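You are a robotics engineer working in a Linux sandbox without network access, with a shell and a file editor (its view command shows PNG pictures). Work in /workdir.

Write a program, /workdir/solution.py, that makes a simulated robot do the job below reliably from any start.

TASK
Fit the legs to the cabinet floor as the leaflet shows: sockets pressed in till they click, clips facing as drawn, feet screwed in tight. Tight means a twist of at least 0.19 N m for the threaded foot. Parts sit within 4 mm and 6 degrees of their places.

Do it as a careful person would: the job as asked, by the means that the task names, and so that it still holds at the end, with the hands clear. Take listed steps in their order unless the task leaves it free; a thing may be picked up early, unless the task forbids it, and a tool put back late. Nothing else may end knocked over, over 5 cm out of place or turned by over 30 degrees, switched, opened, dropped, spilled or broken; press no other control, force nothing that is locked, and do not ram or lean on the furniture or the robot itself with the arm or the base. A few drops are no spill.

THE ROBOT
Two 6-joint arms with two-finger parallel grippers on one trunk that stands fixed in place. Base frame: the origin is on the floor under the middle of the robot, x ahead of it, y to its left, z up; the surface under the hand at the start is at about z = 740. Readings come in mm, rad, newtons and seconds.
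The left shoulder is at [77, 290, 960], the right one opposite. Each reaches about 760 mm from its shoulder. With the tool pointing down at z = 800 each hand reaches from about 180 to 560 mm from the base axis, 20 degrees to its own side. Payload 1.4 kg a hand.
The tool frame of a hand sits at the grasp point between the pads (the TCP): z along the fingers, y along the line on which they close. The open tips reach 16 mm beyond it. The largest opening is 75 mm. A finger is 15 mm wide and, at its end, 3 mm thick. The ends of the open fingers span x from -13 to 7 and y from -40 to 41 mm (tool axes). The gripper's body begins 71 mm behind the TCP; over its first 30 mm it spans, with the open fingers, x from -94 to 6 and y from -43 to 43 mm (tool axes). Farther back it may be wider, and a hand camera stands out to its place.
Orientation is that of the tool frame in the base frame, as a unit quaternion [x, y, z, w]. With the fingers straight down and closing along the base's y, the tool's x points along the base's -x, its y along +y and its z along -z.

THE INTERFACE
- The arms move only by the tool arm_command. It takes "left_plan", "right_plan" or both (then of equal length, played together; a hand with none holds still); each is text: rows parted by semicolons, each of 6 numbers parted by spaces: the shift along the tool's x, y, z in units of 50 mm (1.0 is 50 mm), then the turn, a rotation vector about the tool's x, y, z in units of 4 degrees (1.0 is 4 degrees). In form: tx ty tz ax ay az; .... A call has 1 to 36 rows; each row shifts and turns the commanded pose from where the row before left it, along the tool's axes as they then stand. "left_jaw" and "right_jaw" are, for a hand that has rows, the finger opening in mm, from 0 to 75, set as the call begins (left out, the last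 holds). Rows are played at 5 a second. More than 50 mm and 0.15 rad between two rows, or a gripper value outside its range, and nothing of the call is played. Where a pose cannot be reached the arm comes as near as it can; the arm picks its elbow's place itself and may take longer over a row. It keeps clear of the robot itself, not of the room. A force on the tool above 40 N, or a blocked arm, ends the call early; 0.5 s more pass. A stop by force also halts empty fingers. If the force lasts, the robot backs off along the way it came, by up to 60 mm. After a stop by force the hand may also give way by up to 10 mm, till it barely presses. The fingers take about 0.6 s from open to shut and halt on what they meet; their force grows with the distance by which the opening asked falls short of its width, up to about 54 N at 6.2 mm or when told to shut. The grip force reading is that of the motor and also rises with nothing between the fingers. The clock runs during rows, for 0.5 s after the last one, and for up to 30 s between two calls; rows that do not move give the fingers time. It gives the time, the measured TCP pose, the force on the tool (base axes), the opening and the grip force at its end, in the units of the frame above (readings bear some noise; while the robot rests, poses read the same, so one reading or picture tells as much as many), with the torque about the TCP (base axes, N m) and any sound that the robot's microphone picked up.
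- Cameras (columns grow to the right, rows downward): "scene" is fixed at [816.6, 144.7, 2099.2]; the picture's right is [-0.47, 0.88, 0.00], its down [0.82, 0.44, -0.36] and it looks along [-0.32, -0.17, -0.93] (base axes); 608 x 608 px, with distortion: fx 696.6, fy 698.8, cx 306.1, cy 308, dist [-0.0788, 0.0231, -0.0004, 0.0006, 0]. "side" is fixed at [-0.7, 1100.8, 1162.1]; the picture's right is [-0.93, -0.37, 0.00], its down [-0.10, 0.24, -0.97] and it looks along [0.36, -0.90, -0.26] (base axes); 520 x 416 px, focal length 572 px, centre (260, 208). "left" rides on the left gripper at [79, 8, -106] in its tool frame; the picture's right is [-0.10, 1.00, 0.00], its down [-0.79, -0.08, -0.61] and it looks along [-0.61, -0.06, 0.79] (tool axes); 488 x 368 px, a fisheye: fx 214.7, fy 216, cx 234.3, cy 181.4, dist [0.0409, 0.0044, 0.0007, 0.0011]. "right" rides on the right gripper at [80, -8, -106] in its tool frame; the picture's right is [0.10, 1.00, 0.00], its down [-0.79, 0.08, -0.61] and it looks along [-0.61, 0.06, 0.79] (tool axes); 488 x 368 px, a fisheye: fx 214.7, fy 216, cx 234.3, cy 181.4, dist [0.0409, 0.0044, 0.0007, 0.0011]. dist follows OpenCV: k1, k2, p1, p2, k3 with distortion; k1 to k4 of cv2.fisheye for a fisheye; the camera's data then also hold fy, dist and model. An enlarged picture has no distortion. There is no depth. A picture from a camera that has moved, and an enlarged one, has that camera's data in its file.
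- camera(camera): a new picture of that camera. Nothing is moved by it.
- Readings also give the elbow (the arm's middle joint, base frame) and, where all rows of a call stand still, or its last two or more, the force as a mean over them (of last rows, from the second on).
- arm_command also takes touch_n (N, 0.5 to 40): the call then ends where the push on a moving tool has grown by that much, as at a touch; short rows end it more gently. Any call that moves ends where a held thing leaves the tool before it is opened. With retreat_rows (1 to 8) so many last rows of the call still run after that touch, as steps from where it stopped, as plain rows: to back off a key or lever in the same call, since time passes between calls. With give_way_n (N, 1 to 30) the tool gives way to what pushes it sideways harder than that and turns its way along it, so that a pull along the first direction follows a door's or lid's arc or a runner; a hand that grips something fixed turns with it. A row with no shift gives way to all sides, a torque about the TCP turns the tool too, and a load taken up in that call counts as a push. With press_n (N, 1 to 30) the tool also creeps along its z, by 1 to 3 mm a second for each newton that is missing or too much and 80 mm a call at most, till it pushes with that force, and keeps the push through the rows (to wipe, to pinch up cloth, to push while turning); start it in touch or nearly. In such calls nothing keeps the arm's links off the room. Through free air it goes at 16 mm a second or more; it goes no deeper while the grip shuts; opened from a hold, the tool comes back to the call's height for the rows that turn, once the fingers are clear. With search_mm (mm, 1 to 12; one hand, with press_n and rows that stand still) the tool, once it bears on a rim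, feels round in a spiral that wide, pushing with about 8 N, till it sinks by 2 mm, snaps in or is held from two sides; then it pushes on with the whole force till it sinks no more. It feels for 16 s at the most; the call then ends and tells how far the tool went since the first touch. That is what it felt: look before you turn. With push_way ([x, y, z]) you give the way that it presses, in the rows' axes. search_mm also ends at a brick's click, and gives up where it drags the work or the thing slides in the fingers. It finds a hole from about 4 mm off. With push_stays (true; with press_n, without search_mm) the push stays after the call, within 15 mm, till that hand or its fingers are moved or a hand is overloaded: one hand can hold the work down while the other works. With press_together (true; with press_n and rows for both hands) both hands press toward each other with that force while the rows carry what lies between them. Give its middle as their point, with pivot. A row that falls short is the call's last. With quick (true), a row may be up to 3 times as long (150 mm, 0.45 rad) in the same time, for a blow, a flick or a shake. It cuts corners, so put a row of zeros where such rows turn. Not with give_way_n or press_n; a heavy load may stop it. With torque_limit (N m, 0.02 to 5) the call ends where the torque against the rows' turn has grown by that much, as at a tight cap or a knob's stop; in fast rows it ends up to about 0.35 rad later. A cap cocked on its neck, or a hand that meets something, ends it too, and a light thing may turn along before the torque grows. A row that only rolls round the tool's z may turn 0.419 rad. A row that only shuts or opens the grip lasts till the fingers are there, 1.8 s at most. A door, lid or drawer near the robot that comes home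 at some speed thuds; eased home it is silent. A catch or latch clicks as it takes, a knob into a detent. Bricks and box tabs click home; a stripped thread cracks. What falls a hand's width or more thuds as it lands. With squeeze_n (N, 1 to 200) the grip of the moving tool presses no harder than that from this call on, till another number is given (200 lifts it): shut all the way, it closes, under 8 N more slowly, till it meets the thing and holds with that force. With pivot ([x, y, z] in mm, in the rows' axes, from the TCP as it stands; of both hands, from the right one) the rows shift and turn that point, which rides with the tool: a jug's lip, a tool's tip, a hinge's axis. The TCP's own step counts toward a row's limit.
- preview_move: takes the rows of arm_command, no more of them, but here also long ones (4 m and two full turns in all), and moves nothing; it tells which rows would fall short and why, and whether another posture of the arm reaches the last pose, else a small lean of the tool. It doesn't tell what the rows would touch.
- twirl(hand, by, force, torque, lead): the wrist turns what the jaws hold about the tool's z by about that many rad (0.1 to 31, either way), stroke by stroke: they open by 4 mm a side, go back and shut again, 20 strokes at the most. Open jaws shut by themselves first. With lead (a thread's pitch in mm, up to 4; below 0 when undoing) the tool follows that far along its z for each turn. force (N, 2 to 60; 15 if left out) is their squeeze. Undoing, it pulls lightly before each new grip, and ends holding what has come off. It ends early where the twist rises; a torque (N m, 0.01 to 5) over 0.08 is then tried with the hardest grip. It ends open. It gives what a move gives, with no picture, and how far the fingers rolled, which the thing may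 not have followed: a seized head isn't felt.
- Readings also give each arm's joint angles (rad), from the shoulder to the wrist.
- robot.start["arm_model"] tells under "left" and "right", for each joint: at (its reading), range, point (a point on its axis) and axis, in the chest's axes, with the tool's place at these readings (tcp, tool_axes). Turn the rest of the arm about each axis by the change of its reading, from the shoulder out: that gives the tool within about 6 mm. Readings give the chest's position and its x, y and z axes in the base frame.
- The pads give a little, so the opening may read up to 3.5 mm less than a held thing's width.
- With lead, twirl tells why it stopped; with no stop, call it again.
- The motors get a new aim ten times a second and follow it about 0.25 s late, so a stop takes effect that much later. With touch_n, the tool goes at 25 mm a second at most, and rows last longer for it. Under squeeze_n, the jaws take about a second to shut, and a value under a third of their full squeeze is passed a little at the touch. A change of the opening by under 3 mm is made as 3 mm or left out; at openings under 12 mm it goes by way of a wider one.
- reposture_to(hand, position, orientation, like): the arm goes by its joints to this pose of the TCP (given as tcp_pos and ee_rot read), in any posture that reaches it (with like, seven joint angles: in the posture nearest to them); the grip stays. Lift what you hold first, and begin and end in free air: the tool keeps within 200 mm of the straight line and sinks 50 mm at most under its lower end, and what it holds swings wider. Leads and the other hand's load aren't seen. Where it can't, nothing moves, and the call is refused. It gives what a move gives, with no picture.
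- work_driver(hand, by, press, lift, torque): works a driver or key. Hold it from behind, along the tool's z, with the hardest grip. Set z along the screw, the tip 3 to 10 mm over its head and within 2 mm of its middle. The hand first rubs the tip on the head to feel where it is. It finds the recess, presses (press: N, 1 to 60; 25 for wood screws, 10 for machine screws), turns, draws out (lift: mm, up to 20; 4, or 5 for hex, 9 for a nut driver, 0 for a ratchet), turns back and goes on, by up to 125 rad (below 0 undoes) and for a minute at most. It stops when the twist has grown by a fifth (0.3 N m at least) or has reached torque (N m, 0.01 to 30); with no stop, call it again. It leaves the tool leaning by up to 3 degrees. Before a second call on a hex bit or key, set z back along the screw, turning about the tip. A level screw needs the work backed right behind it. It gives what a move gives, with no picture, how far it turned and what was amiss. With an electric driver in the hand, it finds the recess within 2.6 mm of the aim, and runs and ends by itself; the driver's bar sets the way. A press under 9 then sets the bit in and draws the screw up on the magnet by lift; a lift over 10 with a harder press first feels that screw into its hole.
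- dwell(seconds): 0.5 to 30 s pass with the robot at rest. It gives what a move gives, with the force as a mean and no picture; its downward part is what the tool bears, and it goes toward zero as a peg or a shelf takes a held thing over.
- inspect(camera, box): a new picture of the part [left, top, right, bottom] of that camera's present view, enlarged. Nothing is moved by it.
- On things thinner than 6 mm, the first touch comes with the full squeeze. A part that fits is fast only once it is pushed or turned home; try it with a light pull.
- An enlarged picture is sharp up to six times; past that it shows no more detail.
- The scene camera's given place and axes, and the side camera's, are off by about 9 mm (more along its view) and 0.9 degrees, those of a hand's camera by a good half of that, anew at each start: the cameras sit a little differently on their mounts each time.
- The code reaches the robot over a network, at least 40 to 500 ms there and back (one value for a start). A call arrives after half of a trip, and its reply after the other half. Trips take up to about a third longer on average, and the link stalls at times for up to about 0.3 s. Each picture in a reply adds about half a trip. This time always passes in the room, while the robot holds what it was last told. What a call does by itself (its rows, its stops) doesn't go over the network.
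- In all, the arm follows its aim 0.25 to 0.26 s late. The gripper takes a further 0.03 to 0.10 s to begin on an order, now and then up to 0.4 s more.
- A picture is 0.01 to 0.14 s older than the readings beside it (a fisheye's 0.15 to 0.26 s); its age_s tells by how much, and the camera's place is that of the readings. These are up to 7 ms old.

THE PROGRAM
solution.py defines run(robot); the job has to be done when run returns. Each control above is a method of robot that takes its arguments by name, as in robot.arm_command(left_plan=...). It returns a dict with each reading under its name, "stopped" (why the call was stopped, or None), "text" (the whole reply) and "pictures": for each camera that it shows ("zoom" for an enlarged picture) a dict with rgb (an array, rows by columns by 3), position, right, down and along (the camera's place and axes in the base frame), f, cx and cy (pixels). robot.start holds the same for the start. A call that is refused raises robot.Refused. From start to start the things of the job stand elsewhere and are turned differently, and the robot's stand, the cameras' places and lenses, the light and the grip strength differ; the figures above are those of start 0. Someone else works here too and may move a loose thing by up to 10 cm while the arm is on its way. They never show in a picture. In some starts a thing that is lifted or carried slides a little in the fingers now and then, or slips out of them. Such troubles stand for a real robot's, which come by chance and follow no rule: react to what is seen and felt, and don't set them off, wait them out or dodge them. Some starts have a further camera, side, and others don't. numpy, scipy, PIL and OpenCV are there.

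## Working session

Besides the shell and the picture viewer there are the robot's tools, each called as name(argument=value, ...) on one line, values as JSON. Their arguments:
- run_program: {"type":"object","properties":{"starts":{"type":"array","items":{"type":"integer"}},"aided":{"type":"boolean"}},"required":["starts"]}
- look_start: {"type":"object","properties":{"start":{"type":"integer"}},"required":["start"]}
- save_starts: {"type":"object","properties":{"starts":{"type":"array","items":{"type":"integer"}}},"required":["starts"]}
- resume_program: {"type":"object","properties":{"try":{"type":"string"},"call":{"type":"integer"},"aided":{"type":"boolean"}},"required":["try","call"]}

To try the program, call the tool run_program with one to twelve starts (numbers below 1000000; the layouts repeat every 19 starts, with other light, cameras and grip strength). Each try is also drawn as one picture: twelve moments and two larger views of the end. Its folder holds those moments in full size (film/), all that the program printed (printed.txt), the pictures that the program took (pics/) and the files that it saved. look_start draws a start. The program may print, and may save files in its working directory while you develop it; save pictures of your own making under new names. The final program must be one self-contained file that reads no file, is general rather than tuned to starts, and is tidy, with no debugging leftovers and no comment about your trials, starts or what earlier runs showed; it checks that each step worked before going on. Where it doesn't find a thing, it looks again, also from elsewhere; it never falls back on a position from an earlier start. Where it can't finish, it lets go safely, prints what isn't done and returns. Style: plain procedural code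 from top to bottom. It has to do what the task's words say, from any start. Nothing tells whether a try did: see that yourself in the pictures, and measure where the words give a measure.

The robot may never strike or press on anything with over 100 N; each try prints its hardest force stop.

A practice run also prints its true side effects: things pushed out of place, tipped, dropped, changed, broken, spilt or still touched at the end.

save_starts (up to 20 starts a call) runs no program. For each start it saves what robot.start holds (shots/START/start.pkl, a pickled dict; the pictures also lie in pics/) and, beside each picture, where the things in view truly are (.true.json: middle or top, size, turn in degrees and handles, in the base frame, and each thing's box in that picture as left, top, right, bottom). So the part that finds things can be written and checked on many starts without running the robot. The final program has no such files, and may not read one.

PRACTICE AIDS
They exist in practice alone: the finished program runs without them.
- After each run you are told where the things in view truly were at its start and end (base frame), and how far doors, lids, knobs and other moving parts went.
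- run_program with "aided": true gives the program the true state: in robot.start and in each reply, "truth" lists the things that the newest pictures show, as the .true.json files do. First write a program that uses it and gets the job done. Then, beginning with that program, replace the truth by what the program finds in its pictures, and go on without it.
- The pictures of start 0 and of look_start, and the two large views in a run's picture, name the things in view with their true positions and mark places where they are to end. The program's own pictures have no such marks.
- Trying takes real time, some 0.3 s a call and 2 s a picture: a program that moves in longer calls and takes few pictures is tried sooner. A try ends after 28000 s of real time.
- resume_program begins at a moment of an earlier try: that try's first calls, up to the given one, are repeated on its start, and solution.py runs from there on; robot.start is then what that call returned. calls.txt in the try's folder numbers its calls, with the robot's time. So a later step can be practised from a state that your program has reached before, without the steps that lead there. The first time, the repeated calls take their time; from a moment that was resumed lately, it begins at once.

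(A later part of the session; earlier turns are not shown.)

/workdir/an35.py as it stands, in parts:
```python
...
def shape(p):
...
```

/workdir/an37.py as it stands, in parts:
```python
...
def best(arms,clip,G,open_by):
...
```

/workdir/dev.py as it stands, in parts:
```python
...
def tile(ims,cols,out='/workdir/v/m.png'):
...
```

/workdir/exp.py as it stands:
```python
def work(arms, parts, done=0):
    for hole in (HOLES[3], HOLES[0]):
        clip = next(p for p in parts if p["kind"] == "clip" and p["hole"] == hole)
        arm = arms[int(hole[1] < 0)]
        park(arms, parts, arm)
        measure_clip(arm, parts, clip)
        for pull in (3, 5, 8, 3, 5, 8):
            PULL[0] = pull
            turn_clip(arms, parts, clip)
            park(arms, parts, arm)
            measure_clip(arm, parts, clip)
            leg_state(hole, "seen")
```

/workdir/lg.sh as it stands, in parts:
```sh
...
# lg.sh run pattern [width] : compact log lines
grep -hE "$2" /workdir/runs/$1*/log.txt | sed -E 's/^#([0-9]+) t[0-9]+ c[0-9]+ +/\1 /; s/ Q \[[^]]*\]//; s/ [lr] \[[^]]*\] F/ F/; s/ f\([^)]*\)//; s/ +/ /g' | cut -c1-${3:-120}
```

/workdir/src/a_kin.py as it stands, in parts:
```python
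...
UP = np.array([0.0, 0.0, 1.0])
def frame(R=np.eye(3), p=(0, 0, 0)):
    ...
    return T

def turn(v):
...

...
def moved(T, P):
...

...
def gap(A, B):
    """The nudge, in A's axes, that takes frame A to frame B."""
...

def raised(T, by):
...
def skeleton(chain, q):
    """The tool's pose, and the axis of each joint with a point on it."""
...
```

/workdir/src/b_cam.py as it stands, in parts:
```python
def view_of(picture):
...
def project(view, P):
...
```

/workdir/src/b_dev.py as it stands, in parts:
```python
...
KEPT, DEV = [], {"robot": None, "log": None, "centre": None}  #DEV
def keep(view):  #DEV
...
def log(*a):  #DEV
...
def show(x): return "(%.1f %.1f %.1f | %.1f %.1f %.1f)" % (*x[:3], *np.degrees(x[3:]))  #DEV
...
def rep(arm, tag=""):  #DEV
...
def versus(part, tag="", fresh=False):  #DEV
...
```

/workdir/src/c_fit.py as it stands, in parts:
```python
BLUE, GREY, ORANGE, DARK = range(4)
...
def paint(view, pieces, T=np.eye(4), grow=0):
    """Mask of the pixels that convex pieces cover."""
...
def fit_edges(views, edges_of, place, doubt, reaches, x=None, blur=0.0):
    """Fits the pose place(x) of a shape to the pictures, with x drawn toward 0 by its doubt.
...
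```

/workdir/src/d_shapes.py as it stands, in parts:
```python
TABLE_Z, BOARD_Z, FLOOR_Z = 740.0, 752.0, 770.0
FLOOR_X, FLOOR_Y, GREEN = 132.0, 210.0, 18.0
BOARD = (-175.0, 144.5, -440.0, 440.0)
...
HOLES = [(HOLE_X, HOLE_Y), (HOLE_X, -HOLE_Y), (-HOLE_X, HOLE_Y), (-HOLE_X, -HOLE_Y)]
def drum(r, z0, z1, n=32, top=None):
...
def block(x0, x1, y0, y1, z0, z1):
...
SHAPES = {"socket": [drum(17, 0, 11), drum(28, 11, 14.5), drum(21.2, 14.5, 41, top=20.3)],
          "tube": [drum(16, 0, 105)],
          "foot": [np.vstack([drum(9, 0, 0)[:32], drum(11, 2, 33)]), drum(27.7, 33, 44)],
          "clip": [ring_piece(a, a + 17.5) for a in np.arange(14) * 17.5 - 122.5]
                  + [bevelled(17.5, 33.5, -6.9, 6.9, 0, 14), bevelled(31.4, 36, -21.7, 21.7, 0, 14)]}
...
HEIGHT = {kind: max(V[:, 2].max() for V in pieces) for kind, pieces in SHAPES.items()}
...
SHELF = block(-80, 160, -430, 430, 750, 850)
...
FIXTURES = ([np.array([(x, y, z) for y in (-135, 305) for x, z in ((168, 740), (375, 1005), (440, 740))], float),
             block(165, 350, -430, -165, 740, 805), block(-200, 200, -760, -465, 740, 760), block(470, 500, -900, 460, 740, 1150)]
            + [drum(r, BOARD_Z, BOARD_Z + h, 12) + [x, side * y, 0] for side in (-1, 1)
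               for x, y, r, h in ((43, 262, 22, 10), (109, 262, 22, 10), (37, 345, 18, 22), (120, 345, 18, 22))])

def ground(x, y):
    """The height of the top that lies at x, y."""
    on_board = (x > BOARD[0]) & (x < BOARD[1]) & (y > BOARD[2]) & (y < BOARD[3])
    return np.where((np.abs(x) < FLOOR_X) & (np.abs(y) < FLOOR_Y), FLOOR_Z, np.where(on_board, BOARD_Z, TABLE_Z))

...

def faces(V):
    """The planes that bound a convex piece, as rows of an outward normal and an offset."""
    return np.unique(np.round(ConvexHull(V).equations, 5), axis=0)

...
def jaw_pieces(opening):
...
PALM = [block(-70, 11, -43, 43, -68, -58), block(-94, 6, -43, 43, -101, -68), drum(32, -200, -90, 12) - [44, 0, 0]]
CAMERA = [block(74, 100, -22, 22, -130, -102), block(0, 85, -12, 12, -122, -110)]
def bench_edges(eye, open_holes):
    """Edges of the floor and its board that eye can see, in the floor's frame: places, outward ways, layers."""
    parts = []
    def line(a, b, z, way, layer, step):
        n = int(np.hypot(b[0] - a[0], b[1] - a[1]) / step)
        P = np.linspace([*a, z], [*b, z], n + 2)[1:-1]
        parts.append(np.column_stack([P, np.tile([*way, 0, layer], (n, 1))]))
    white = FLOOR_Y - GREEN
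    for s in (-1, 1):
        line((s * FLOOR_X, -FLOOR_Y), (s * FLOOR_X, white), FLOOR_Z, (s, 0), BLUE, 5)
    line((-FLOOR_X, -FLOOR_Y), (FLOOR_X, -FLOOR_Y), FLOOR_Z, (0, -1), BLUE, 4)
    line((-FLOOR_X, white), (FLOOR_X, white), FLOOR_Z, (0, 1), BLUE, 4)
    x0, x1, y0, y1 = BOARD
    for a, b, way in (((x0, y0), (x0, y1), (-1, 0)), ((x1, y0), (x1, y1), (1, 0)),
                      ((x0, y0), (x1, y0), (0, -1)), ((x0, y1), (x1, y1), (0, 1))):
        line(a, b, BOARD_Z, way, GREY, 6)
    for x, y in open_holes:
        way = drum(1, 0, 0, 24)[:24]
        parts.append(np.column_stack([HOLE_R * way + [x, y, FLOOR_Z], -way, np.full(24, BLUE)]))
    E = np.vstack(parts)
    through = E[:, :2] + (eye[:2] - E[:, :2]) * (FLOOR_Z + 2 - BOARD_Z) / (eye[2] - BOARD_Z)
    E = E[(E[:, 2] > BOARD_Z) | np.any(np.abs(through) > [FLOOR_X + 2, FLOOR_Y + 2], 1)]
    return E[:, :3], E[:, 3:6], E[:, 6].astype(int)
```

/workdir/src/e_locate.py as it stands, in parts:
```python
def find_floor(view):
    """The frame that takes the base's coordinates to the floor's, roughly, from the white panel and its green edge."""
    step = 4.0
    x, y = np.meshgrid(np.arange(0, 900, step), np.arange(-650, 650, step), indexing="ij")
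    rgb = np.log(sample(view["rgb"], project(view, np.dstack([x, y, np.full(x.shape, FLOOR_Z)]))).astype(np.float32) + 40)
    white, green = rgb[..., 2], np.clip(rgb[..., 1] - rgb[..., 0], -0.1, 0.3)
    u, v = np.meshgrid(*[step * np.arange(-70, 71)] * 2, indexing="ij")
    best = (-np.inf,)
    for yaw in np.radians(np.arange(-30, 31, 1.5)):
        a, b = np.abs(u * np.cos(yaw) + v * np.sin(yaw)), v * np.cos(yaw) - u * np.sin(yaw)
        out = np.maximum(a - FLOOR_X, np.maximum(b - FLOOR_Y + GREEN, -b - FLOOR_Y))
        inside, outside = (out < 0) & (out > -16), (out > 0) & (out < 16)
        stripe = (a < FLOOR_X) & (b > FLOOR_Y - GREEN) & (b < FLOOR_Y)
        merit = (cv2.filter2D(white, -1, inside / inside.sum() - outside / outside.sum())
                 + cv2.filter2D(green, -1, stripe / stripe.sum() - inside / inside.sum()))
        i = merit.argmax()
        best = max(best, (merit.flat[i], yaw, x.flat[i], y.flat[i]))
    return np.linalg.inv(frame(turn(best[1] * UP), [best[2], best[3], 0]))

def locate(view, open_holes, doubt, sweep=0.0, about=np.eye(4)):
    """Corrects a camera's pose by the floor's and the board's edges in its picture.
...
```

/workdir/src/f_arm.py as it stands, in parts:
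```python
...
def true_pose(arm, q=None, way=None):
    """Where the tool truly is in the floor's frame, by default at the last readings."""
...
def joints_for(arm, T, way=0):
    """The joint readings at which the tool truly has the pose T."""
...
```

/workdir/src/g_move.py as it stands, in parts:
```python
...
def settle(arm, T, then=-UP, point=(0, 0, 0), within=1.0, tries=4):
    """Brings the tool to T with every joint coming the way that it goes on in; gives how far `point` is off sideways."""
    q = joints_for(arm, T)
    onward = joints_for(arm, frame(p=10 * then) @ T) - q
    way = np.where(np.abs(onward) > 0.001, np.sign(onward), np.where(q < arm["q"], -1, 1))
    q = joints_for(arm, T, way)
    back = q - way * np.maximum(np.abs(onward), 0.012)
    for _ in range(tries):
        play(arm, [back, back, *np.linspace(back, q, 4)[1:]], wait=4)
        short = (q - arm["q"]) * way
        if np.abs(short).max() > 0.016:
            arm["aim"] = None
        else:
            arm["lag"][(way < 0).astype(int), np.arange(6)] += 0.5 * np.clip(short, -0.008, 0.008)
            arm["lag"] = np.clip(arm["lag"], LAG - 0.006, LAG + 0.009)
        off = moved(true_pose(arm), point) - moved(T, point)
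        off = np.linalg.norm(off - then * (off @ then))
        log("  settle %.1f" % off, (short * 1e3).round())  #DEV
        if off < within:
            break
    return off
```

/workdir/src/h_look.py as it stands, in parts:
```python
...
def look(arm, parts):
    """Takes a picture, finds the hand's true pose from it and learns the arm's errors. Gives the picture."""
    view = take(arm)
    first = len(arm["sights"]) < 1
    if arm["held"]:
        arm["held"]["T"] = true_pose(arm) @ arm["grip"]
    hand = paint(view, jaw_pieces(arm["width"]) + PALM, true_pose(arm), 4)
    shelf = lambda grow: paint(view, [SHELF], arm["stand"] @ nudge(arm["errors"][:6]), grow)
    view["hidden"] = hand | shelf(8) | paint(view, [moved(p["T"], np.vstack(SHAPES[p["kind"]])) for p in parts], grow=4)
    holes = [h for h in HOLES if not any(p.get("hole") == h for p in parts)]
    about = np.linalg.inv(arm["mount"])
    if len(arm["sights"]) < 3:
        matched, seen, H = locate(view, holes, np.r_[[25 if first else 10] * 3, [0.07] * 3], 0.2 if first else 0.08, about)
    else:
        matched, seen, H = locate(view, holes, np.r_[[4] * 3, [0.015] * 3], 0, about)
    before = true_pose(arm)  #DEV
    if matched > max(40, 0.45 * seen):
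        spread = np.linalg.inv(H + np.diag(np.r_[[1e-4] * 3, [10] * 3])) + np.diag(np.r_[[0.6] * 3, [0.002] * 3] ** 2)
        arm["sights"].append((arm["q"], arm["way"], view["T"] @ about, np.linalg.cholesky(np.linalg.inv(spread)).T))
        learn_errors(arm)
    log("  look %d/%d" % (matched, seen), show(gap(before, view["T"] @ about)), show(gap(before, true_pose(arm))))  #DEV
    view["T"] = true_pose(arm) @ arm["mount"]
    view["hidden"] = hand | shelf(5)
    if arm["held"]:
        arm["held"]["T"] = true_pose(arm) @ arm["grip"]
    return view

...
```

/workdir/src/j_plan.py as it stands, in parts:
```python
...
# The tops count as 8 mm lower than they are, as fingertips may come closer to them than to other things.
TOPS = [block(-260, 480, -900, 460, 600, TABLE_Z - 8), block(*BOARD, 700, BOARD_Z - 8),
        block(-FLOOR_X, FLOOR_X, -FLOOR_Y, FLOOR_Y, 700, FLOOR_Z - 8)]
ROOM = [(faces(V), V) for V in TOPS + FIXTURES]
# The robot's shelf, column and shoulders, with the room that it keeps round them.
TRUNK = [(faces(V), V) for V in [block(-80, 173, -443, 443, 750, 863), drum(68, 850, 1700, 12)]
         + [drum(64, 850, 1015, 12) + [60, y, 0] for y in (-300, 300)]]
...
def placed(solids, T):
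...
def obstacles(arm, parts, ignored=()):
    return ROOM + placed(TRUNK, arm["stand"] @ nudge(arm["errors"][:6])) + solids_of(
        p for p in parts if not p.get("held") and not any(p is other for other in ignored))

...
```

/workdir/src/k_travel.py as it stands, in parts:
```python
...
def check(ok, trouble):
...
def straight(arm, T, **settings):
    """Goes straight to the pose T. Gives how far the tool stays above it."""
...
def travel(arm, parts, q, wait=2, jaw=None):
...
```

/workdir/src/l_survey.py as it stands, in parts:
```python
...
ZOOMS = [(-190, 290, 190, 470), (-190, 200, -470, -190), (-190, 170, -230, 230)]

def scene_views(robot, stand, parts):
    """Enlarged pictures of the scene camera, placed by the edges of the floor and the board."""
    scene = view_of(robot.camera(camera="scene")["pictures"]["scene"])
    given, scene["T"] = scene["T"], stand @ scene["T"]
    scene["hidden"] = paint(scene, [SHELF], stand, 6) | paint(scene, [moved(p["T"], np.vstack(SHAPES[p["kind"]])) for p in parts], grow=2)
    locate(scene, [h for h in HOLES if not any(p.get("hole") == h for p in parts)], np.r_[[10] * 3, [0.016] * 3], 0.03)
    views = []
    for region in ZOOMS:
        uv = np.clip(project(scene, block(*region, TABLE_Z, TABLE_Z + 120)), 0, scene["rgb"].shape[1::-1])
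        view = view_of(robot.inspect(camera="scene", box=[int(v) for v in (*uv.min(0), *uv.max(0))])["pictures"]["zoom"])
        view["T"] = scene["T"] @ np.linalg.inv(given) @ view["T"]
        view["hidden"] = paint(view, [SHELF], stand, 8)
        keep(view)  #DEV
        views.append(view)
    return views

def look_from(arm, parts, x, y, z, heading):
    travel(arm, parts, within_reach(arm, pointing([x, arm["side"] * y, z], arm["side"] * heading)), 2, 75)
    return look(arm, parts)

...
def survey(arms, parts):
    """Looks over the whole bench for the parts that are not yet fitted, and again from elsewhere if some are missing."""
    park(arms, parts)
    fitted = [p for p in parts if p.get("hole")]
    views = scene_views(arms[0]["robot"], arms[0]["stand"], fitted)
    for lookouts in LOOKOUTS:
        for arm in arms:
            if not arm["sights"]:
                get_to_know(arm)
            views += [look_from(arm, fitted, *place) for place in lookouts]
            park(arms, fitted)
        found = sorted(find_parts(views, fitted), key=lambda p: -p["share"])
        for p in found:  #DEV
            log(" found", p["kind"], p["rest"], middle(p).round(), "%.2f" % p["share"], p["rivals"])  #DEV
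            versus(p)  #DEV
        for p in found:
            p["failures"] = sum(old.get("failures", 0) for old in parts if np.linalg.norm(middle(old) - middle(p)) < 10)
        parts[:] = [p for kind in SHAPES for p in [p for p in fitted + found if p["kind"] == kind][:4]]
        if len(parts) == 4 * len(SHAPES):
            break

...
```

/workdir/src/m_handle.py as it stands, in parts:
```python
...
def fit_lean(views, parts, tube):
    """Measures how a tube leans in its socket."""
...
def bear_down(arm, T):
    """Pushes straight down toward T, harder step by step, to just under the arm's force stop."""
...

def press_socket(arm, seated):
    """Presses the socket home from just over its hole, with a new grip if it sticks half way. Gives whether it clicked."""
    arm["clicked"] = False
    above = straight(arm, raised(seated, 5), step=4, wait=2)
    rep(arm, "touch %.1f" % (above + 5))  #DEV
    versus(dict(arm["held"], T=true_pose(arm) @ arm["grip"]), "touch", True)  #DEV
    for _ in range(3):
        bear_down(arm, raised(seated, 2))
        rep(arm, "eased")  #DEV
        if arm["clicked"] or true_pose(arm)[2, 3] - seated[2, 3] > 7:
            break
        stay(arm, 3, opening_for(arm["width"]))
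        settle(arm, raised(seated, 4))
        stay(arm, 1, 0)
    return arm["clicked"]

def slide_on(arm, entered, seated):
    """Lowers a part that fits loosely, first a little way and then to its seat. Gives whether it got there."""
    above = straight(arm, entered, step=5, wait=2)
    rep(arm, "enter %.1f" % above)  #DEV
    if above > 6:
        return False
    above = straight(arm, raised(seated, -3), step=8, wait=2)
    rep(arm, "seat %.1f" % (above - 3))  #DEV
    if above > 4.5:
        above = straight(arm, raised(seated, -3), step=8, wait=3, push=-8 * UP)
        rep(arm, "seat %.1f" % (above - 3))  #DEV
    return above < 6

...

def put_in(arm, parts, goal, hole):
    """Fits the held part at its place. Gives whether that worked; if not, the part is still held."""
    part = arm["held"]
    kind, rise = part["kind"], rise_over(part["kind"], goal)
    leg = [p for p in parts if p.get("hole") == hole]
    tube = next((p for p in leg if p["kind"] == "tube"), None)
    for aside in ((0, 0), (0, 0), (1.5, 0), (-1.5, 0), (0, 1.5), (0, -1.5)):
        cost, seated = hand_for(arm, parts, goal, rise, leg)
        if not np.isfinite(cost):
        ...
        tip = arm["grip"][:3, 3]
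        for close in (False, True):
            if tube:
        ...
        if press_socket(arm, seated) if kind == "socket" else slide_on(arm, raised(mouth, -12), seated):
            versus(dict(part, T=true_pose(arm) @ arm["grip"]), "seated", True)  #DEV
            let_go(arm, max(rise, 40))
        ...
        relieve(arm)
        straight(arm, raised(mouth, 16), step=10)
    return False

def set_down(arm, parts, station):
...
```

```bash
cd /workdir; cat so.py | head -30; python3 so.py 034 2>&1 | cut -c1-200 | head -60
```

```text
# so.py run : socket presses
import sys,re,glob
for f in sorted(glob.glob(f'/workdir/runs/{sys.argv[1]}*/log.txt')):
    out=[]
    for l in open(f):
        m=re.search(r"MOVE \('socket', \((.*?)\)",l)
        if m: h=[float(x) for x in m[1].split(',')];out.append('\n  %+d%+d'%(h[0]/85,h[1]/160))
        m=re.search(r'truth touch socket \[(.*?)\].*tilt (\d+)/.*\[(\d+)',l)
        if m: x,y,z=map(float,m[1].split());out.append('[%d %d z%s t%s]'%(x-h[0],y-h[1],m[3][1:],m[2]))
        m=re.search(r' push (\d+) [lr] \[(.*?)\] F \[(.*?)\]',l)
        if m and int(m[1])>16 or m and 'snap' in l: out.append('%s:%.0f%s'%(m[1],eval(m[3])[2],'B'*('blocked' in l)+'F'*('its limit' in l)+'*'*('snap' in l)))
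    print(f.split('/')[-2],' '.join(out)[:int(sys.argv[2]) if sys.argv[2:] else 500])
034_start38 
  +1+1 [0 0 z68 t1] 28:27* 37:31B 
  +1-1 [0 0 z68 t1] 28:28* 
  -1+1 [0 0 z68 t1] 28:27* 
  -1-1 [0 0 z67 t1] 16:16* 28:28
034_start40 
  +1+1 [0 0 z68 t0] 28:27* 36:31B 
  +1-1 [-1 0 z67 t1] 28:28* 
  -1+1 [0 0 z67 t1] 16:17* 28:28 
  -1-1 [0 0 z67 t1] 28:27* 37:31
034_start43 
  +1+1 [0 0 z68 t0] 28:28* 
  +1-1 
  +1-1 [0 0 z68 t1] 28:28* 
  -1+1 [0 0 z67 t1] 28:28* 
  -1-1 [0 0 z67 t1] 28:26* 37:33
034_start47 
  +1+1 [0 -2 z69 t1] 28:28F 28:29B 28:29 35:33B [-1 -1 z70 t1] 28:31B [1 -1 z70 t1] 28:31B [-1 -3 z70 t1] 28:30B [2 -5 z70 t1] 28:30B [-1 -3 z70 t1] 28:29B 
  +1+1 [3 1 z70 t1] 28:30B [2 0 z70 t0] 28:30B [0 2 z70 t0] 28:30B [5 -1 z70 t1] 28:30 33:6B [5 0 z70 t1] 28:30 33:6 45:17 57:27 [2 -1 z70 t1] 28:30B 
  +1+1 [0 -4 z70 t1] 28:30B [-2 -4 z70 t0] 28:30B [-1 -2 z70 t1] 28:31B [-2 -5 z70 t0] 28:30B [0 -4 z70 t1] 28:31B [-2 -1 z70 t0] 28:31B 
  +1+1 [-1 -3 z70 t1] 28:30B [-3 -3 z70 t0] 28:30B [-
034_start49 
  +1+1 [0 0 z68 t1] 28:28* 
  +1-1 [0 0 z68 t1] 28:28* 
  -1+1 [0 0 z67 t1] 16:18* 28:28 
  -1-1 [0 0 z68 t1] 28:30*
034_start51 
  +1+1 
  +1+1 [0 0 z68 t1] 28:25B* 
  +1-1 [0 -1 z66 t0] 28:26* 37:30B 
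  -1+1 [0 0 z67 t1] 28:27* 36:33B 
  -1-1 [0 0 z67 t1] 28:26* 38:31
034_start53 
  +1+1 [0 0 z67 t1] 28:28* 
  +1-1 [-1 0 z68 t1] 28:28* 
  -1+1 [0 0 z67 t1] 16:17* 28:29 
  -1-1 [0 0 z67 t1] 28:26*
034_start54 
  +1+1 
  +1+1 [0 -3 z69 t1] 28:28 36:32B 28:29 34:7 46:18 58:28B 28:28B 
  +1+1 [-4 2 z66 t0] 16:17* 28:29B 
  +1-1 [0 0 z70 t0] 28:28B [-1 2 z67 t0] 16:20* 28:29B 
  -1+1 [-4 1 z66 t1] 28:29* 
  -1-1 [0 1 z68 t1] 28:28*
```

```bash
cd /workdir; grep -n -m1 "MOVE" runs/034_start47/log.txt; awk '/MOVE/{c++} c==1' runs/034_start47/log.txt | cut -c1-190 | head -48
```

```text
51:#43 t66 c16 MOVE ('socket', (85.0, 160.0), 0, 0) left [-129.  265.  772.] pitch 0 w 41 
#43 t66 c16 MOVE ('socket', (85.0, 160.0), 0, 0) left [-129.  265.  772.] pitch 0 w 41 
#46 t84 c16   look 422/433 (-0.3 -1.0 0.7 | 0.4 0.0 0.1) (-0.2 -1.1 0.6 | 0.3 -0.0 0.1)
#46 t84 c16   refit (-0.2 0.5 -0.0 | -0.0 -0.0 0.0) 0.75
#46 t84 c16    truth refit socket [-129.  265.  772.] est-truth [-0.4  0.7  0.5] tilt 0/0.0 yaw 116.0 [752.0, 793.0]
#48 t86 c16   look 307/318 (-1.0 0.4 -0.3 | -0.0 -0.1 0.0) (-0.9 0.2 -0.4 | -0.1 -0.1 0.0)
#48 t86 c16   refit (-0.0 -0.2 0.0 | -0.0 -0.0 0.0) 0.75
#48 t86 c16    truth refit socket [-129.  265.  772.] est-truth [-0.4  0.5  0.5] tilt 0/0.0 yaw 116.0 [752.0, 793.0]
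#49 t89 c16   settle 0.9 [ 1. -5.  1. -3.  3.  3.]
#50 t91 c16 down -0.6 l [-129.7  265.4  786.4] F [0.22, -0.63, 2.23] Q [-0.04, 0.08, 0.04] w 58.0  
#52 t94 c16 shut l [-129.8  265.7  786.3] F [-1.81, -0.63, 4.67] Q [-0.08, -0.08, 0.03] w 40.7  
#55 t101 c17   look 356/356 (3.6 -0.4 -0.0 | -0.3 0.1 -0.6) (3.3 -0.4 -0.0 | -0.3 0.0 -0.4)
#55 t101 c17   held (-0.2 -0.2 0.3 | -0.0 0.6 0.0) -0.0 115 115 1
#56 t101 c17   zoom (-0.2 0.0 -0.2 | -0.1 0.9 -0.0) 0.0 126 126 swell 0.1
#56 t101 c17    truth held socket [ 70. 115. 840.] est-truth [ 0.3 -0.4 -0.6] tilt 1/0.9 yaw 7.0 [819.0, 860.0]
#58 t105 c17   settle 1.9 [-2. -4. -4. -2. -2. -3.]
#59 t108 c17   settle 1.2 [-2. -3. -1. -1.  0.  2.]
#60 t108 c17   look 301/309 (0.6 0.5 -1.1 | -0.2 0.1 0.1) (0.4 0.5 -0.8 | -0.2 -0.0 0.2)
#60 t108 c17    truth hover socket [ 85. 159. 795.] est-truth [ 0.2 -0.4 -0.4] tilt 1/0.1 yaw 7.0 [774.0, 816.0]
#61 t110 c17   settle 0.7 [-0. -1. -3. -6.  2.  2.]
#62 t112 c17 touch 9.8 l [ 86.  160.1 802.9] F [0.32, -1.0, 4.34] Q [-0.1, 0.13, -0.05] w 40.7  
#63 t112 c17    truth touch socket [ 85. 158. 790.] est-truth [ 0.7  1.5 -0.7] tilt 1/0.3 yaw 8.0 [769.0, 811.0]
#64 t114 c17 push 16 l [ 83.9 159.4 799.1] F [1.7, -1.13, 20.44] Q [-0.32, 0.19, -0.02] w 40.7  
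#65 t115 c17 STOP stopped in row 4 (left hand): the force on the tool passed its limit at 40 N (the readings are from after the stop); the commanded pose is now the measured one []
#65 t115 c17 push 28 l [ 86.8 164.5 792. ] F [-0.01, -0.28, 27.54] Q [-0.07, -0.17, -0.04] w 39.9 : the force on the tool passed its limit at 40 N (the readings are from after the  
#67 t117 c17 eased l [ 87.9 166.8 792.6] F [1.4, -1.9, 3.4] Q [0.03, 0.19, -0.07] w 39.9  
#69 t122 c17   settle 0.3 [-1. -5. 10. 10.  3.  3.]
#71 t124 c17 push 16 l [ 82.6 161.  793.3] F [2.89, -1.75, 19.9] Q [0.13, 0.08, 0.07] w 39.8  
#72 t126 c17 STOP stopped in row 4 (left hand): the arm was blocked; the commanded pose is now the measured one []
#72 t126 c17 push 28 l [ 84.2 161.3 796.3] F [-1.0, 0.1, 28.76] Q [-0.1, -0.14, 0.02] w 39.8 : the arm was blocked; the commanded pose is now the measured one 
#74 t128 c17 eased l [ 84.6 160.7 797.2] F [3.9, -0.7, 4.7] Q [0.03, 0.13, 0.09] w 39.8  
#76 t132 c17   settle 0.2 [ 1.  1. -1. -0.  2.  1.]
#78 t135 c17 push 16 l [ 82.9 160.4 793.6] F [2.08, -2.37, 20.08] Q [0.18, 0.04, -0.09] w 39.8  
#79 t136 c17 push 28 l [ 79.  161.7 785.4] F [-0.31, -1.05, 28.9] Q [0.14, -0.03, -0.14] w 39.8  
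#80 t138 c17 STOP stopped in row 3 (left hand): the arm was blocked; the commanded pose is now the measured one []
#80 t138 c17 push 35 l [ 83.3 159.8 795.2] F [2.34, -3.13, 33.32] Q [0.02, -0.02, 0.02] w 39.8 : the arm was blocked; the commanded pose is now the measured one 
#82 t140 c17 eased l [ 84.5 160.4 796.6] F [4.0, -3.2, 5.8] Q [0.2, 0.12, -0.03] w 39.8  
#84 t144 c17   settle 1.0 [ 1. -1.  5.  1.  2. -0.]
#89 t150 c17   look 148/370 (-4.5 3.6 1.6 | 0.2 0.2 -0.2) (0.0 0.0 0.0 | 0.0 -0.0 0.0)
#89 t150 c17   held (4.5 -0.2 2.7 | -0.2 -2.6 -0.0) 0.0 122 124 1
#90 t150 c17   zoom (6.2 -0.1 1.3 | -0.3 -7.2 0.0) -0.0 123 135 swell 0.2
#90 t150 c17    truth held socket [ 66. 130. 814.] est-truth [ 0.3 -0.9  1.3] tilt 6/6.7 yaw 16.0 [790.0, 838.0]
#92 t154 c17   settle 0.4 [ 3.  1. -5. -4.  8. -0.]
#93 t154 c17   look 144/323 (-4.8 3.1 -0.7 | -0.1 0.1 -0.0) (0.0 -0.0 0.0 | -0.0 0.0 -0.0)
#93 t154 c17    truth hover socket [ 85. 160. 795.] est-truth [ 0.1 -0.5 -0.3] tilt 1/0.4 yaw 16.0 [774.0, 816.0]
#94 t156 c17 touch 10.5 l [ 80.9 155.5 804.2] F [3.0, -2.31, 6.08] Q [-0.11, 0.16, 0.04] w 39.8  
#95 t156 c17    truth touch socket [ 84. 159. 791.] est-truth [-0.2  1.6 -0.9] tilt 1/1.1 yaw 15.0 [770.0, 812.0]
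#96 t158 c17 push 16 l [ 79.3 155.6 800.5] F [1.38, -1.79, 21.42] Q [-0.21, 0.17, 0.01] w 39.8  
#97 t160 c17 STOP stopped in row 4 (left hand): the arm was blocked; the commanded pose is now the measured one []
```

```bash
cd /workdir; awk '/MOVE/{c++} c==2' runs/034_start54/log.txt | cut -c1-190 | sed -n 8,40p
```

```text
#86 t170 c31   settle 2.0 [ 4. -8.  3. -7.  0.  3.]
#87 t172 c31   settle 1.6 [-3. -2.  2. -2. -1. -2.]
#88 t174 c31   settle 0.5 [ 0.  2.  0.  2. -2. -2.]
#89 t177 c31 down -1.3 l [-75.9 345.5 785.8] F [0.1, -0.63, 2.13] Q [0.01, 0.04, 0.08] w 58.0  
#91 t179 c31 shut l [-76.  345.5 785.8] F [-1.48, -1.32, 3.93] Q [0.08, -0.05, 0.04] w 40.9  
#94 t189 c31   look 340/349 (1.1 -1.4 1.2 | -0.0 0.2 -0.4) (1.1 -1.1 1.0 | -0.0 0.0 -0.3)
#94 t189 c31   held (-0.1 -0.1 0.3 | 0.0 1.1 0.0) -0.0 105 105 1
#95 t189 c31   zoom (0.2 -0.0 -0.4 | -0.0 1.0 0.0) -0.0 120 120 swell 0.1
#95 t189 c31    truth held socket [ 67. 114. 838.] est-truth [ 0.3 -0.9 -0.2] tilt 1/1.0 yaw 89.0 [817.0, 859.0]
#97 t194 c31   settle 0.7 [ 0.  1. -8. -6. -3.  0.]
#98 t194 c31   look 268/283 (0.9 -0.3 -0.2 | -0.1 0.0 -0.0) (0.7 -0.2 -0.1 | -0.1 -0.0 0.0)
#98 t194 c31    truth hover socket [ 84. 159. 795.] est-truth [-0.1  0.1 -1.1] tilt 1/0.2 yaw 88.0 [774.0, 816.0]
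#99 t197 c31   settle 2.1 [-1. -6.  4.  7.  2. -1.]
#100 t200 c31   settle 0.1 [-0.  0. -7. -7. -0.  1.]
#101 t201 c31 touch 10.0 l [ 87.1 162.8 802.3] F [0.25, -0.83, 4.27] Q [-0.14, 0.17, -0.02] w 40.9  
#102 t201 c31    truth touch socket [ 85. 157. 790.] est-truth [ 0.5  3.1 -0.5] tilt 1/0.2 yaw 88.0 [769.0, 811.0]
#103 t203 c31 push 16 l [ 86.4 164.1 795.6] F [2.1, -0.7, 20.07] Q [-0.46, 0.03, -0.02] w 41.0  
#104 t204 c31 push 28 l [ 82.  166.1 782.9] F [0.05, 0.42, 27.9] Q [-0.17, 0.1, -0.08] w 40.9  
#105 t206 c31 STOP stopped in row 3 (left hand): the arm was blocked; the commanded pose is now the measured one []
#105 t206 c31 push 36 l [ 88.1 166.4 794.4] F [-2.84, 0.81, 31.81] Q [-0.03, -0.03, 0.02] w 40.9 : the arm was blocked; the commanded pose is now the measured one 
#107 t208 c31 eased l [ 89.7 169.3 795.9] F [6.1, -1.8, 4.4] Q [0.0, 0.16, 0.0] w 40.9  
#109 t213 c31   settle 0.8 [-3.  3. -3. -1.  4.  1.]
#111 t216 c31 push 16 l [ 84.7 161.3 793.4] F [-1.18, 1.2, 18.17] Q [0.0, 0.05, 0.07] w 40.9  
#112 t217 c31 push 28 l [ 79.6 162.6 784.1] F [2.75, -0.94, 28.51] Q [0.04, 0.0, 0.08] w 40.8  
#113 t219 c31 push 34 l [ 85.3 163.7 795.7] F [-7.38, 2.28, 7.44] Q [0.03, -0.09, -0.05] w 40.8  
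#114 t220 c31 push 46 l [ 84.3 164.4 792.8] F [-6.31, 0.33, 18.5] Q [0.17, -0.08, -0.09] w 40.8  
#115 t222 c32 STOP stopped in row 4 (left hand): the arm was blocked; the commanded pose is now the measured one []
#115 t222 c32 push 58 l [ 86.4 164.7 795.9] F [-4.27, -1.78, 27.76] Q [-0.19, -0.19, -0.01] w 40.8 : the arm was blocked; the commanded pose is now the measured one 
#117 t224 c32 eased l [ 86.6 162.6 796.8] F [-3.8, 1.2, 3.5] Q [0.04, 0.02, 0.04] w 40.8  
#119 t229 c32   settle 2.3 [ 3. -2. 10.  2.  3.  3.]
#120 t231 c32   settle 1.4 [ 0. -8. 15.  6. -2.  1.]
#121 t234 c32   settle 2.1 [  3.   8. -19. -11.   0.   5.]
#123 t237 c32   settle 0.6 [ -0.   7. -13. -12.   4.   1.]
```

```bash
cd /workdir; for s in 38 40 43 49 51 53 54; do grep -E "truth (hover|touch) socket| touch [0-9]" runs/034_start$s/log.txt | sed -E 's/.*truth hover socket (\[[^]]*\]) est-truth (\[[^]]*\]).*/H \1 \2/; s/.* touch ([0-9.]+) ([lr]) (\[[^]]*\]) F (\[[^]]*\]) Q (\[[^]]*\]).*/ \2 \1 \3 \4 \5/; s/.*truth touch socket (\[[^]]*\]) est-truth (\[[^]]*\]).*/ T \1 \2#/' | tr -d '\n' | tr '#' '\n' | tr -s ' ' | head -4 | cut -c1-170; done
```

```text
H [ 85. 162. 797.] [-0.1 -1.5 -3.1] l 6.5 [ 84.7 160.4 798.5] [-0.42, 0.93, 2.32] [0.02, 0.07, 0.01] T [ 85. 160. 789.] [-0.2 0.1 -3. ]
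H [ 84. -161. 795.] [ 0.4 0.7 -0.4] r 8.7 [ 85.1 -160.5 801.5] [0.87, -0.75, 3.19] [0.04, 0.08, -0.04] T [ 85. -160. 789.] [ 0.6 -0.2 -0.8]
H [-84. 163. 797.] [ 0.3 -1.7 0.1] l 8.4 [-86. 161. 804.1] [0.93, 0.64, 3.59] [0.01, 0.11, -0.03] T [-85. 160. 789.] [ 0.3 0.1 -1.1]
H [ -86. -160. 795.] [0.5 0.4 0. ] r 8.3 [ -83.6 -159.4 802.1] [0.64, -0.16, 4.31] [0.01, 0.1, -0.05] T [ -85. -160. 788.] [-0. 0.6 -0.2]
H [ 84. 160. 798.] [ 0.3 -0.4 -1.5] l 8.0 [ 82.6 156.5 799.9] [-0.24, 0.9, 3.16] [0.02, 0.07, -0.07] T [ 85. 160. 789.] [-1.8 -0.8 -1.5]
H [ 85. -162. 791.] [ 0.2 0.4 -0.3] r 8.6 [ 82.2 -159.9 801.2] [1.27, -0.3, 3.6] [0.09, 0.04, -0.03] T [ 84. -160. 789.] [ 0.9 0.8 -0.9]
H [-84. 161. 797.] [ 0.3 -0.1 -0.1] l 8.8 [-85.6 160.1 802.9] [0.88, 0.03, 4.28] [0.03, 0.07, -0.03] T [-85. 160. 788.] [ 0.1 -0.4 0.3]
H [ -85. -159. 795.] [-0.1 0.6 0.1] r 8.9 [ -85.9 -159.9 801.1] [-0.18, 0.59, 6.4] [0.05, 0.08, -0.03] T [ -85. -160. 788.] [-0.1 0.3 0.4]
H [ 85. 161. 794.] [-0.1 -0.5 -0.9] l 8.4 [ 85.3 159.5 799.8] [1.37, 0.36, 3.42] [0.05, 0.04, -0.08] T [ 85. 160. 789.] [ 0.1 -1. -1. ]
H [ 87. -160. 796.] [-0.3 0.1 0.5] r 8.9 [ 83.5 -160.4 801.2] [1.02, 0.35, 4.65] [-0.04, 0.04, -0.05] T [ 85. -160. 788.] [-0.4 -0.1 0.4]
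H [-84. 162. 792.] [-0.4 -0.5 1.9] l 9.8 [-84.8 159.8 803.1] [-0.48, -1.12, 4.53] [0.06, 0.02, -0.07] T [-85. 160. 788.] [ 0.3 -0. 1.3]
H [ -85. -159. 795.] [-0.1 -0. 0.2] r 8.2 [ -85.2 -159.7 801.9] [-0.15, 1.43, 5.48] [0.01, 0.04, -0.06] T [ -85. -160. 788.] [-0.5 0.3 -0.3]
H [ 87. 160. 796.] [-0.2 -0.1 -1.1] l 8.4 [ 84.9 161.6 800.9] [0.54, -0.92, 3.72] [0.07, 0.04, -0.04] T [ 85. 160. 789.] [-0.4 0.3 -1.1]
H [ 85. -162. 795.] [ 0. 0.4 -1.1] r 8.4 [ 85.3 -159.4 801. ] [-2.76, -1.62, 3.06] [0.06, 0.07, 0.03] T [ 85. -160. 789.] [ 0.1 0.9 -1.1]
H [-84. 160. 796.] [ 0.2 0.2 -0.1] l 8.5 [-85. 160.5 800.9] [-0.37, -0.97, 5.14] [0.01, 0.06, -0.04] T [-85. 160. 788.] [-0. 0.4 0. ]
H [ -87. -162. 795.] [-0.4 0.8 -0.1] r 9.1 [ -85.4 -160.5 806.5] [0.1, 0.59, 4.52] [-0.04, 0.03, 0.03] T [ -85. -160. 788.] [ 0.5 -0. 0.6]
H [ 87. 164. 797.] [-0.8 -1.6 -0.3] l 9.1 [ 84.1 159.3 800.7] [-0.04, 0.36, 3.24] [-0.01, 0.09, -0.07] T [ 85. 160. 789.] [ 0.4 -1.1 -0.3]
H [ 87. -162. 799.] [ 0.5 1. -1.5] r 6.3 [ 84.3 -160.1 799.9] [4.25, 0.4, 5.78] [0.03, 0.14, 0.07] T [ 85. -161. 787.] [-0.6 1.7 -1.2]
H [-83. 162. 795.] [-1. 0. 0.5] l 8.9 [-85.1 158.8 802.8] [1.01, 0.24, 4.45] [0.03, 0.07, -0.02] T [-85. 160. 788.] [-0.2 -0.7 0.4]
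H [ -83. -161. 796.] [-0.5 0.7 -0.2] r 8.5 [ -86.7 -159.3 802.3] [0.0, -0.31, 4.02] [0.04, 0.15, 0.04] T [ -85. -160. 788.] [-0.2 0.7 0. ]
H [ 86. 160. 795.] [-0.9 0.1 -0.2] l 8.7 [ 82.4 160.5 801.6] [0.94, -0.1, 4.48] [0.01, 0.06, 0.05] T [ 85. 160. 788.] [-0.5 -0.5 0.2]
H [ 85. -161. 795.] [ 0.7 0.1 -0.6] r 8.9 [ 83.7 -160.5 801.5] [-0.26, 0.35, 4.11] [0.02, 0.08, 0.08] T [ 84. -160. 789.] [ 0.8 -0.4 -0.6]
H [-85. 161. 795.] [-0.1 -0.2 0.7] l 8.6 [-85.4 160.2 802.3] [-0.01, -0.67, 4.55] [-0.04, 0.02, -0.06] T [-85. 160. 788.] [ 0.3 -0.3 0.1]
H [ -85. -161. 795.] [-0.1 0.3 -0.3] r 8.4 [ -85.9 -160.1 801.5] [0.37, 0.28, 5.27] [-0.03, -0.02, -0.02] T [ -85. -160. 788.] [ 0.2 0.5 -0.1]
H [ 84. 159. 795.] [-0.1 0.1 -1.1] l 10.0 [ 87.1 162.8 802.3] [0.25, -0.83, 4.27] [-0.14, 0.17, -0.02] T [ 85. 157. 790.] [ 0.5 3.1 -0.5]
H [ 83. 163. 794.] [ 1. -2.2 0.7] l 7.8 [ 83.8 160.8 803.1] [3.14, -0.76, 5.27] [-0.01, 0.13, -0.09] T [ 81. 162. 787.] [ 1.5 -1.3 0.3]
H [ 87. -159. 795.] [ 0.4 -0.8 0.6] r 10.4 [ 85. -160.7 804.2] [3.17, 0.16, 6.12] [-0.11, 0.11, 0.01] T [ 85. -160. 791.] [ 0.4 -0.8 -1.1]
H [ 83. -160. 795.] [ 1.4 -0.9 -0.5] r 7.3 [ 84.5 -159.6 801.1] [2.8, 1.28, 5.12] [-0.07, 0.09, 0.06] T [ 84. -158. 788.] [ 0.9 -1.7 -1.2]
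```

```bash
cd /workdir; rm -f exp.py; python3 - <<'E'
import re
def sub(f,a,b,n=1):
    s=open('src/'+f).read(); assert s.count(a)>=1,(f,a); open('src/'+f,'w').write(s.replace(a,b) if n==0 else s.replace(a,b,n))
# bench frame
sub('d_shapes.py','''def ground(x, y):
    """The height of the top that lies at x, y."""
    on_board = (x > BOARD[0]) & (x < BOARD[1]) & (y > BOARD[2]) & (y < BOARD[3])
''','''# All places are kept in the floor's frame. The floor lies loose, so the bench and the scene camera have poses in it.
WORLD = {"bench": np.eye(4), "scene": None}

def ground(x, y):
    """The height of the top that lies at x, y."""
    u, v = (a * x + b * y + c for a, b, _, c in np.linalg.inv(WORLD["bench"])[:2])
    on_board = (u > BOARD[0]) & (u < BOARD[1]) & (v > BOARD[2]) & (v < BOARD[3])
''')
sub('e_locate.py','''    def line(a, b, z, way, layer, step):
        n = int(np.hypot(b[0] - a[0], b[1] - a[1]) / step)
        P = np.linspace([*a, z], [*b, z], n + 2)[1:-1]
        parts.append(np.column_stack([P, np.tile([*way, 0, layer], (n, 1))]))
''','''    def line(a, b, z, way, layer, step, T=np.eye(4)):
        n = int(np.hypot(b[0] - a[0], b[1] - a[1]) / step)
        P = np.linspace([*a, z], [*b, z], n + 2)[1:-1]
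        parts.append(np.column_stack([moved(T, P), np.tile([*T[:3, :2] @ way, layer], (n, 1))]))
''')
sub('e_locate.py','line(a, b, BOARD_Z, way, GREY, 6)','line(a, b, BOARD_Z, way, GREY, 6, WORLD["bench"])')
sub('e_locate.py','''    """The frame that takes the base's coordinates to the floor's, roughly, from the white panel and its green edge."""
    step = 4.0
    x, y = np.meshgrid(np.arange(0, 900, step), np.arange(-650, 650, step), indexing="ij")
''','''    """The floor's rough pose in the frame in which the view is placed, from the white panel and its green edge."""
    step = 4.0
    x, y = np.meshgrid(np.arange(-400, 900, step), np.arange(-650, 650, step), indexing="ij")
''')
sub('e_locate.py','return np.linalg.inv(frame(turn(best[1] * UP), [best[2], best[3], 0]))','return frame(turn(best[1] * UP), [best[2], best[3], 0])')
sub('j_plan.py','''TOPS = [block(-260, 480, -900, 460, 600, TABLE_Z - 8), block(*BOARD, 700, BOARD_Z - 8),
        block(-FLOOR_X, FLOOR_X, -FLOOR_Y, FLOOR_Y, 700, FLOOR_Z - 8)]
ROOM = [(faces(V), V) for V in TOPS + FIXTURES]
''','''BENCH = [(faces(V), V) for V in [block(-260, 480, -900, 460, 600, TABLE_Z - 8), block(*BOARD, 700, BOARD_Z - 8)] + FIXTURES]
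FLOOR = [(faces(V), V) for V in [block(-FLOOR_X, FLOOR_X, -FLOOR_Y, FLOOR_Y, 700, FLOOR_Z - 8)]]
''')
sub('j_plan.py','return ROOM + placed(TRUNK,','return FLOOR + placed(BENCH, WORLD["bench"]) + placed(TRUNK,')
sub('g_move.py','np.where(q < arm["q"], -1, 1))','np.where(arm["way"] < 0, -1, 1))')
s=open('src/l_survey.py').read()
a=s.index('def scene_views');b=s.index('def look_from')
s=s[:a]+'''def open_holes(parts):
    return [hole for hole in HOLES if not any(p.get("hole") == hole for p in parts)]

def hulls(parts):
    return [moved(p["T"], np.vstack(SHAPES[p["kind"]])) for p in parts]

def place_scene(arms):
    """Finds the floor, and with it where the robot stands and where the scene camera truly is."""
    scene = view_of(arms[0]["robot"].camera(camera="scene")["pictures"]["scene"])
    stand = np.linalg.inv(find_floor(scene))
    scene.update(given=scene["T"], T=stand @ scene["T"])
    scene["hidden"] = paint(scene, [SHELF], stand, 6)
    matched, seen, _ = locate(scene, HOLES, np.r_[[10] * 3, [0.016] * 3], 0.03)
    check(matched > max(100, 0.4 * seen), "the floor isn't found")
    WORLD["scene"] = scene
    for arm in arms:
        arm["stand"] = stand
    scene["T"] = np.linalg.inv(floor_slide(arms, [])) @ scene["T"]

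def scene_zoom(arms, region):
    """An enlarged picture of the scene camera that shows this part of the bench, with the robot's pixels hidden."""
    scene = WORLD["scene"]
    uv = np.clip(project(scene, block(*region, TABLE_Z, TABLE_Z + 120)), 0, scene["rgb"].shape[1::-1])
    view = view_of(arms[0]["robot"].inspect(camera="scene", box=[int(v) for v in (*uv.min(0), *uv.max(0))])["pictures"]["zoom"])
    view["T"] = scene["T"] @ np.linalg.inv(scene["given"]) @ view["T"]
    pieces = [moved(arms[0]["stand"], SHELF)]
    for arm in arms:
        joints = moved(arm["stand"], skeleton(arm["chain"], arm["q"])[2])[1:, None] + drum(50, -40, 40, 8)
        pieces += [np.vstack(ends) for ends in zip(joints, joints[1:])] + [moved(true_pose(arm), V) for V in jaw_pieces(75) + PALM + CAMERA]
    view["hidden"] = paint(view, pieces, grow=8)
    keep(view)  #DEV
    return view

def floor_slide(arms, parts):
    """The pose that the scene camera now sees the floor in."""
    view = scene_zoom(arms, ZOOMS[2])
    view["hidden"] |= paint(view, hulls(parts), grow=3)
    P, way, layer = bench_edges(view["T"][:3, 3], open_holes(parts))
    edges = P[layer == BLUE], way[layer == BLUE], layer[layer == BLUE]
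    for anywhere, reaches in ((False, (4, 3, 2, 2)), (False, (20, 12, 7, 4, 2, 2)), (True, (14, 10, 7, 4, 2, 2))):
        rough = find_floor(view) if anywhere else np.eye(4)
        place = lambda x: rough @ frame(turn(x[2] * UP), [x[0], x[1], 0])
        x, matched, seen, H = fit_edges([view], lambda eye: edges, place, [10, 10, 0.04], reaches, None, 0.3)
        log("  floor", show(gap(np.eye(4), place(x))), matched, seen, np.diag(np.linalg.inv(H))[:2] ** 0.5)  #DEV
        if matched > 0.75 * seen and np.diag(np.linalg.inv(H))[:2].max() < 0.15:
            return place(x)
    return np.eye(4)

def follow_floor(arms, parts):
    """If the floor has slid, moves all that isn't fitted to it the other way in its frame."""
    back = np.linalg.inv(floor_slide(arms, parts))
    corners = np.array([(*hole, FLOOR_Z) for hole in HOLES])
    if np.abs(moved(back, corners) - corners).max() > 0.6:
        WORLD["bench"] = back @ WORLD["bench"]
        for thing in [WORLD["scene"]] + [p for p in parts if not p.get("hole")]:
            thing["T"] = back @ thing["T"]
        for arm in arms:
            arm["stand"] = back @ arm["stand"]
            arm["sights"] = [(q, way, back @ T, weight) for q, way, T, weight in arm["sights"]]
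        log("  SLID", show(gap(WORLD["bench"], np.eye(4))))  #DEV

'''+s[b:]
s=s.replace('''    views = scene_views(arms[0]["robot"], arms[0]["stand"], fitted)
''','''    follow_floor(arms, parts)
    views = [scene_zoom(arms, region) for region in ZOOMS]
''')
open('src/l_survey.py','w').write(s)
sub('h_look.py','''paint(view, [moved(p["T"], np.vstack(SHAPES[p["kind"]])) for p in parts], grow=4)
    holes = [h for h in HOLES if not any(p.get("hole") == h for p in parts)]
    about = np.linalg.inv(arm["mount"])
''','''paint(view, hulls(parts), grow=4)
    holes, about = open_holes(parts), np.linalg.inv(arm["mount"])
''')
s=open('src/l_survey.py').read()
a=s.index('def open_holes');b=s.index('def place_scene');blk=s[a:b];open('src/l_survey.py','w').write(s[:a]+s[b:])
sub('d_shapes.py','def faces(V):',blk+'def faces(V):')
# socket press
s=open('src/m_handle.py').read()
a=s.index('def press_socket');b=s.index('def slide_on')
s=s[:a]+'''def press_socket(arm, parts, seated, hole):
    """Sets the socket on its hole and, if it is seen to stand in the mouth, presses it home. Gives whether it clicked."""
    arm["clicked"] = False
    above = straight(arm, raised(seated, 5), step=4, wait=2)
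    rep(arm, "touch %.1f" % (above + 5))  #DEV
    look(arm, parts)
    versus(arm["held"], "touch", True)  #DEV
    if np.linalg.norm(arm["held"]["T"][:2, 3] - hole) < 1.8:
        bear_down(arm, raised(seated, 2))
        rep(arm, "eased")  #DEV
    return arm["clicked"]

'''+s[b:]
a=s.index('        for close in (False, True):');b=s.index('            versus(dict(part, T=true_pose(arm) @ arm["grip"]), "seated"')
s=s[:a]+'''        for settled in range(5):
            if tube:
                fit_lean(views[-1:] if kind == "clip" else views[:2], parts, tube)
            lean = moved(tube["T"], HEIGHT["tube"] * UP)[:2] - hole if tube else np.zeros(2)
            mouth = frame(p=[*lean, rise - 14]) @ seated
            if not settled:
                travel(arm, parts, joints_for(arm, raised(mouth, 16)), 0)
            elif np.linalg.norm((moved(true_pose(arm), tip) - moved(mouth, tip))[:2]) < 0.6 + 0.2 * settled:
                break
            settle(arm, raised(mouth, 5), point=tip, within=0.8 if settled else 1.2)
            views[1:] = [look(arm, parts)]
            versus(part, "hover")  #DEV
        if press_socket(arm, parts, seated, hole) if kind == "socket" else slide_on(arm, raised(mouth, -12), seated):
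'''+s[b:]
s=s.replace('def put_in(arm, parts, goal, hole):','def put_in(arms, arm, parts, goal, hole):')
s=s.replace('''        straight(arm, raised(mouth, 16), step=10)
''','''        straight(arm, raised(mouth, 16), step=10)
        follow_floor(arms, parts)
''')
open('src/m_handle.py','w').write(s)
E
diff src_old_ctx7/n_screw.py src/n_screw.py
```

```text
40c40
< def tighten(arm, parts, poses, hole):
---
> def tighten(arm, parts, poses, hole, way):
44,45d43
<     openings = [-p["T"][:3, 0] for p in parts if p.get("hole") == hole and p["kind"] == "clip"]
<     way = unit(sum(openings) if openings else np.r_[shoulder, 0])
79c77,79
<     Q = joints_for(arm, poses)
---
>     openings = [-p["T"][:3, 0] for p in parts if p.get("hole") == hole and p["kind"] == "clip"]
>     way = unit(sum(openings) if openings else (moved(arm["stand"], arm["chain"]["point"][0]) - [*hole, 0]) * [1, 1, 0])
>     Q, leant = joints_for(arm, poses), joints_for(arm, leaning(hole, way, 4.0) @ poses)
85c85
<         reply = go(arm, Q[[0, *range(at + 1)]], step=44, wait=1, push=-18 * UP)
---
>         reply = go(arm, leant[[0, 0, *range(at + 1)]], step=44, wait=1, push=-18 * UP)
90c90,91
<         relieve(arm)
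---
>         leg_state(hole, "turn")  #DEV
>         go(arm, Q[[at]], step=10, wait=1)
94c95
<     tighten(arm, parts, poses[first:first + 5], hole)
---
>     tighten(arm, parts, poses[first:first + 5], hole, way)
98,101c99
<     for p in parts:  #DEV
<         if p.get("hole") == hole: versus(p, "after", p["kind"] == "socket")  #DEV
<     for p in parts:  #DEV
<         if p.get("hole") == hole and p["kind"] == "clip": measure_clip(arm, parts, p, p["T"])  #DEV
---
>     leg_state(hole, "tight")  #DEVTraceback (most recent call last):
  File "<stdin>", line 16, in <module>
  File "<stdin>", line 3, in sub
AssertionError: ('e_locate.py', '    def line(a, b, z, way, layer, step):\n        n = int(np.hypot(b[0] - a[0], b[1] - a[1]) / step)\n        P = np.linspace([*a, z], [*b, z], n + 2)[1:-1]\n        parts.append(np.column_stack([P, np.tile([*way, 0, layer], (n, 1))]))\n')
```

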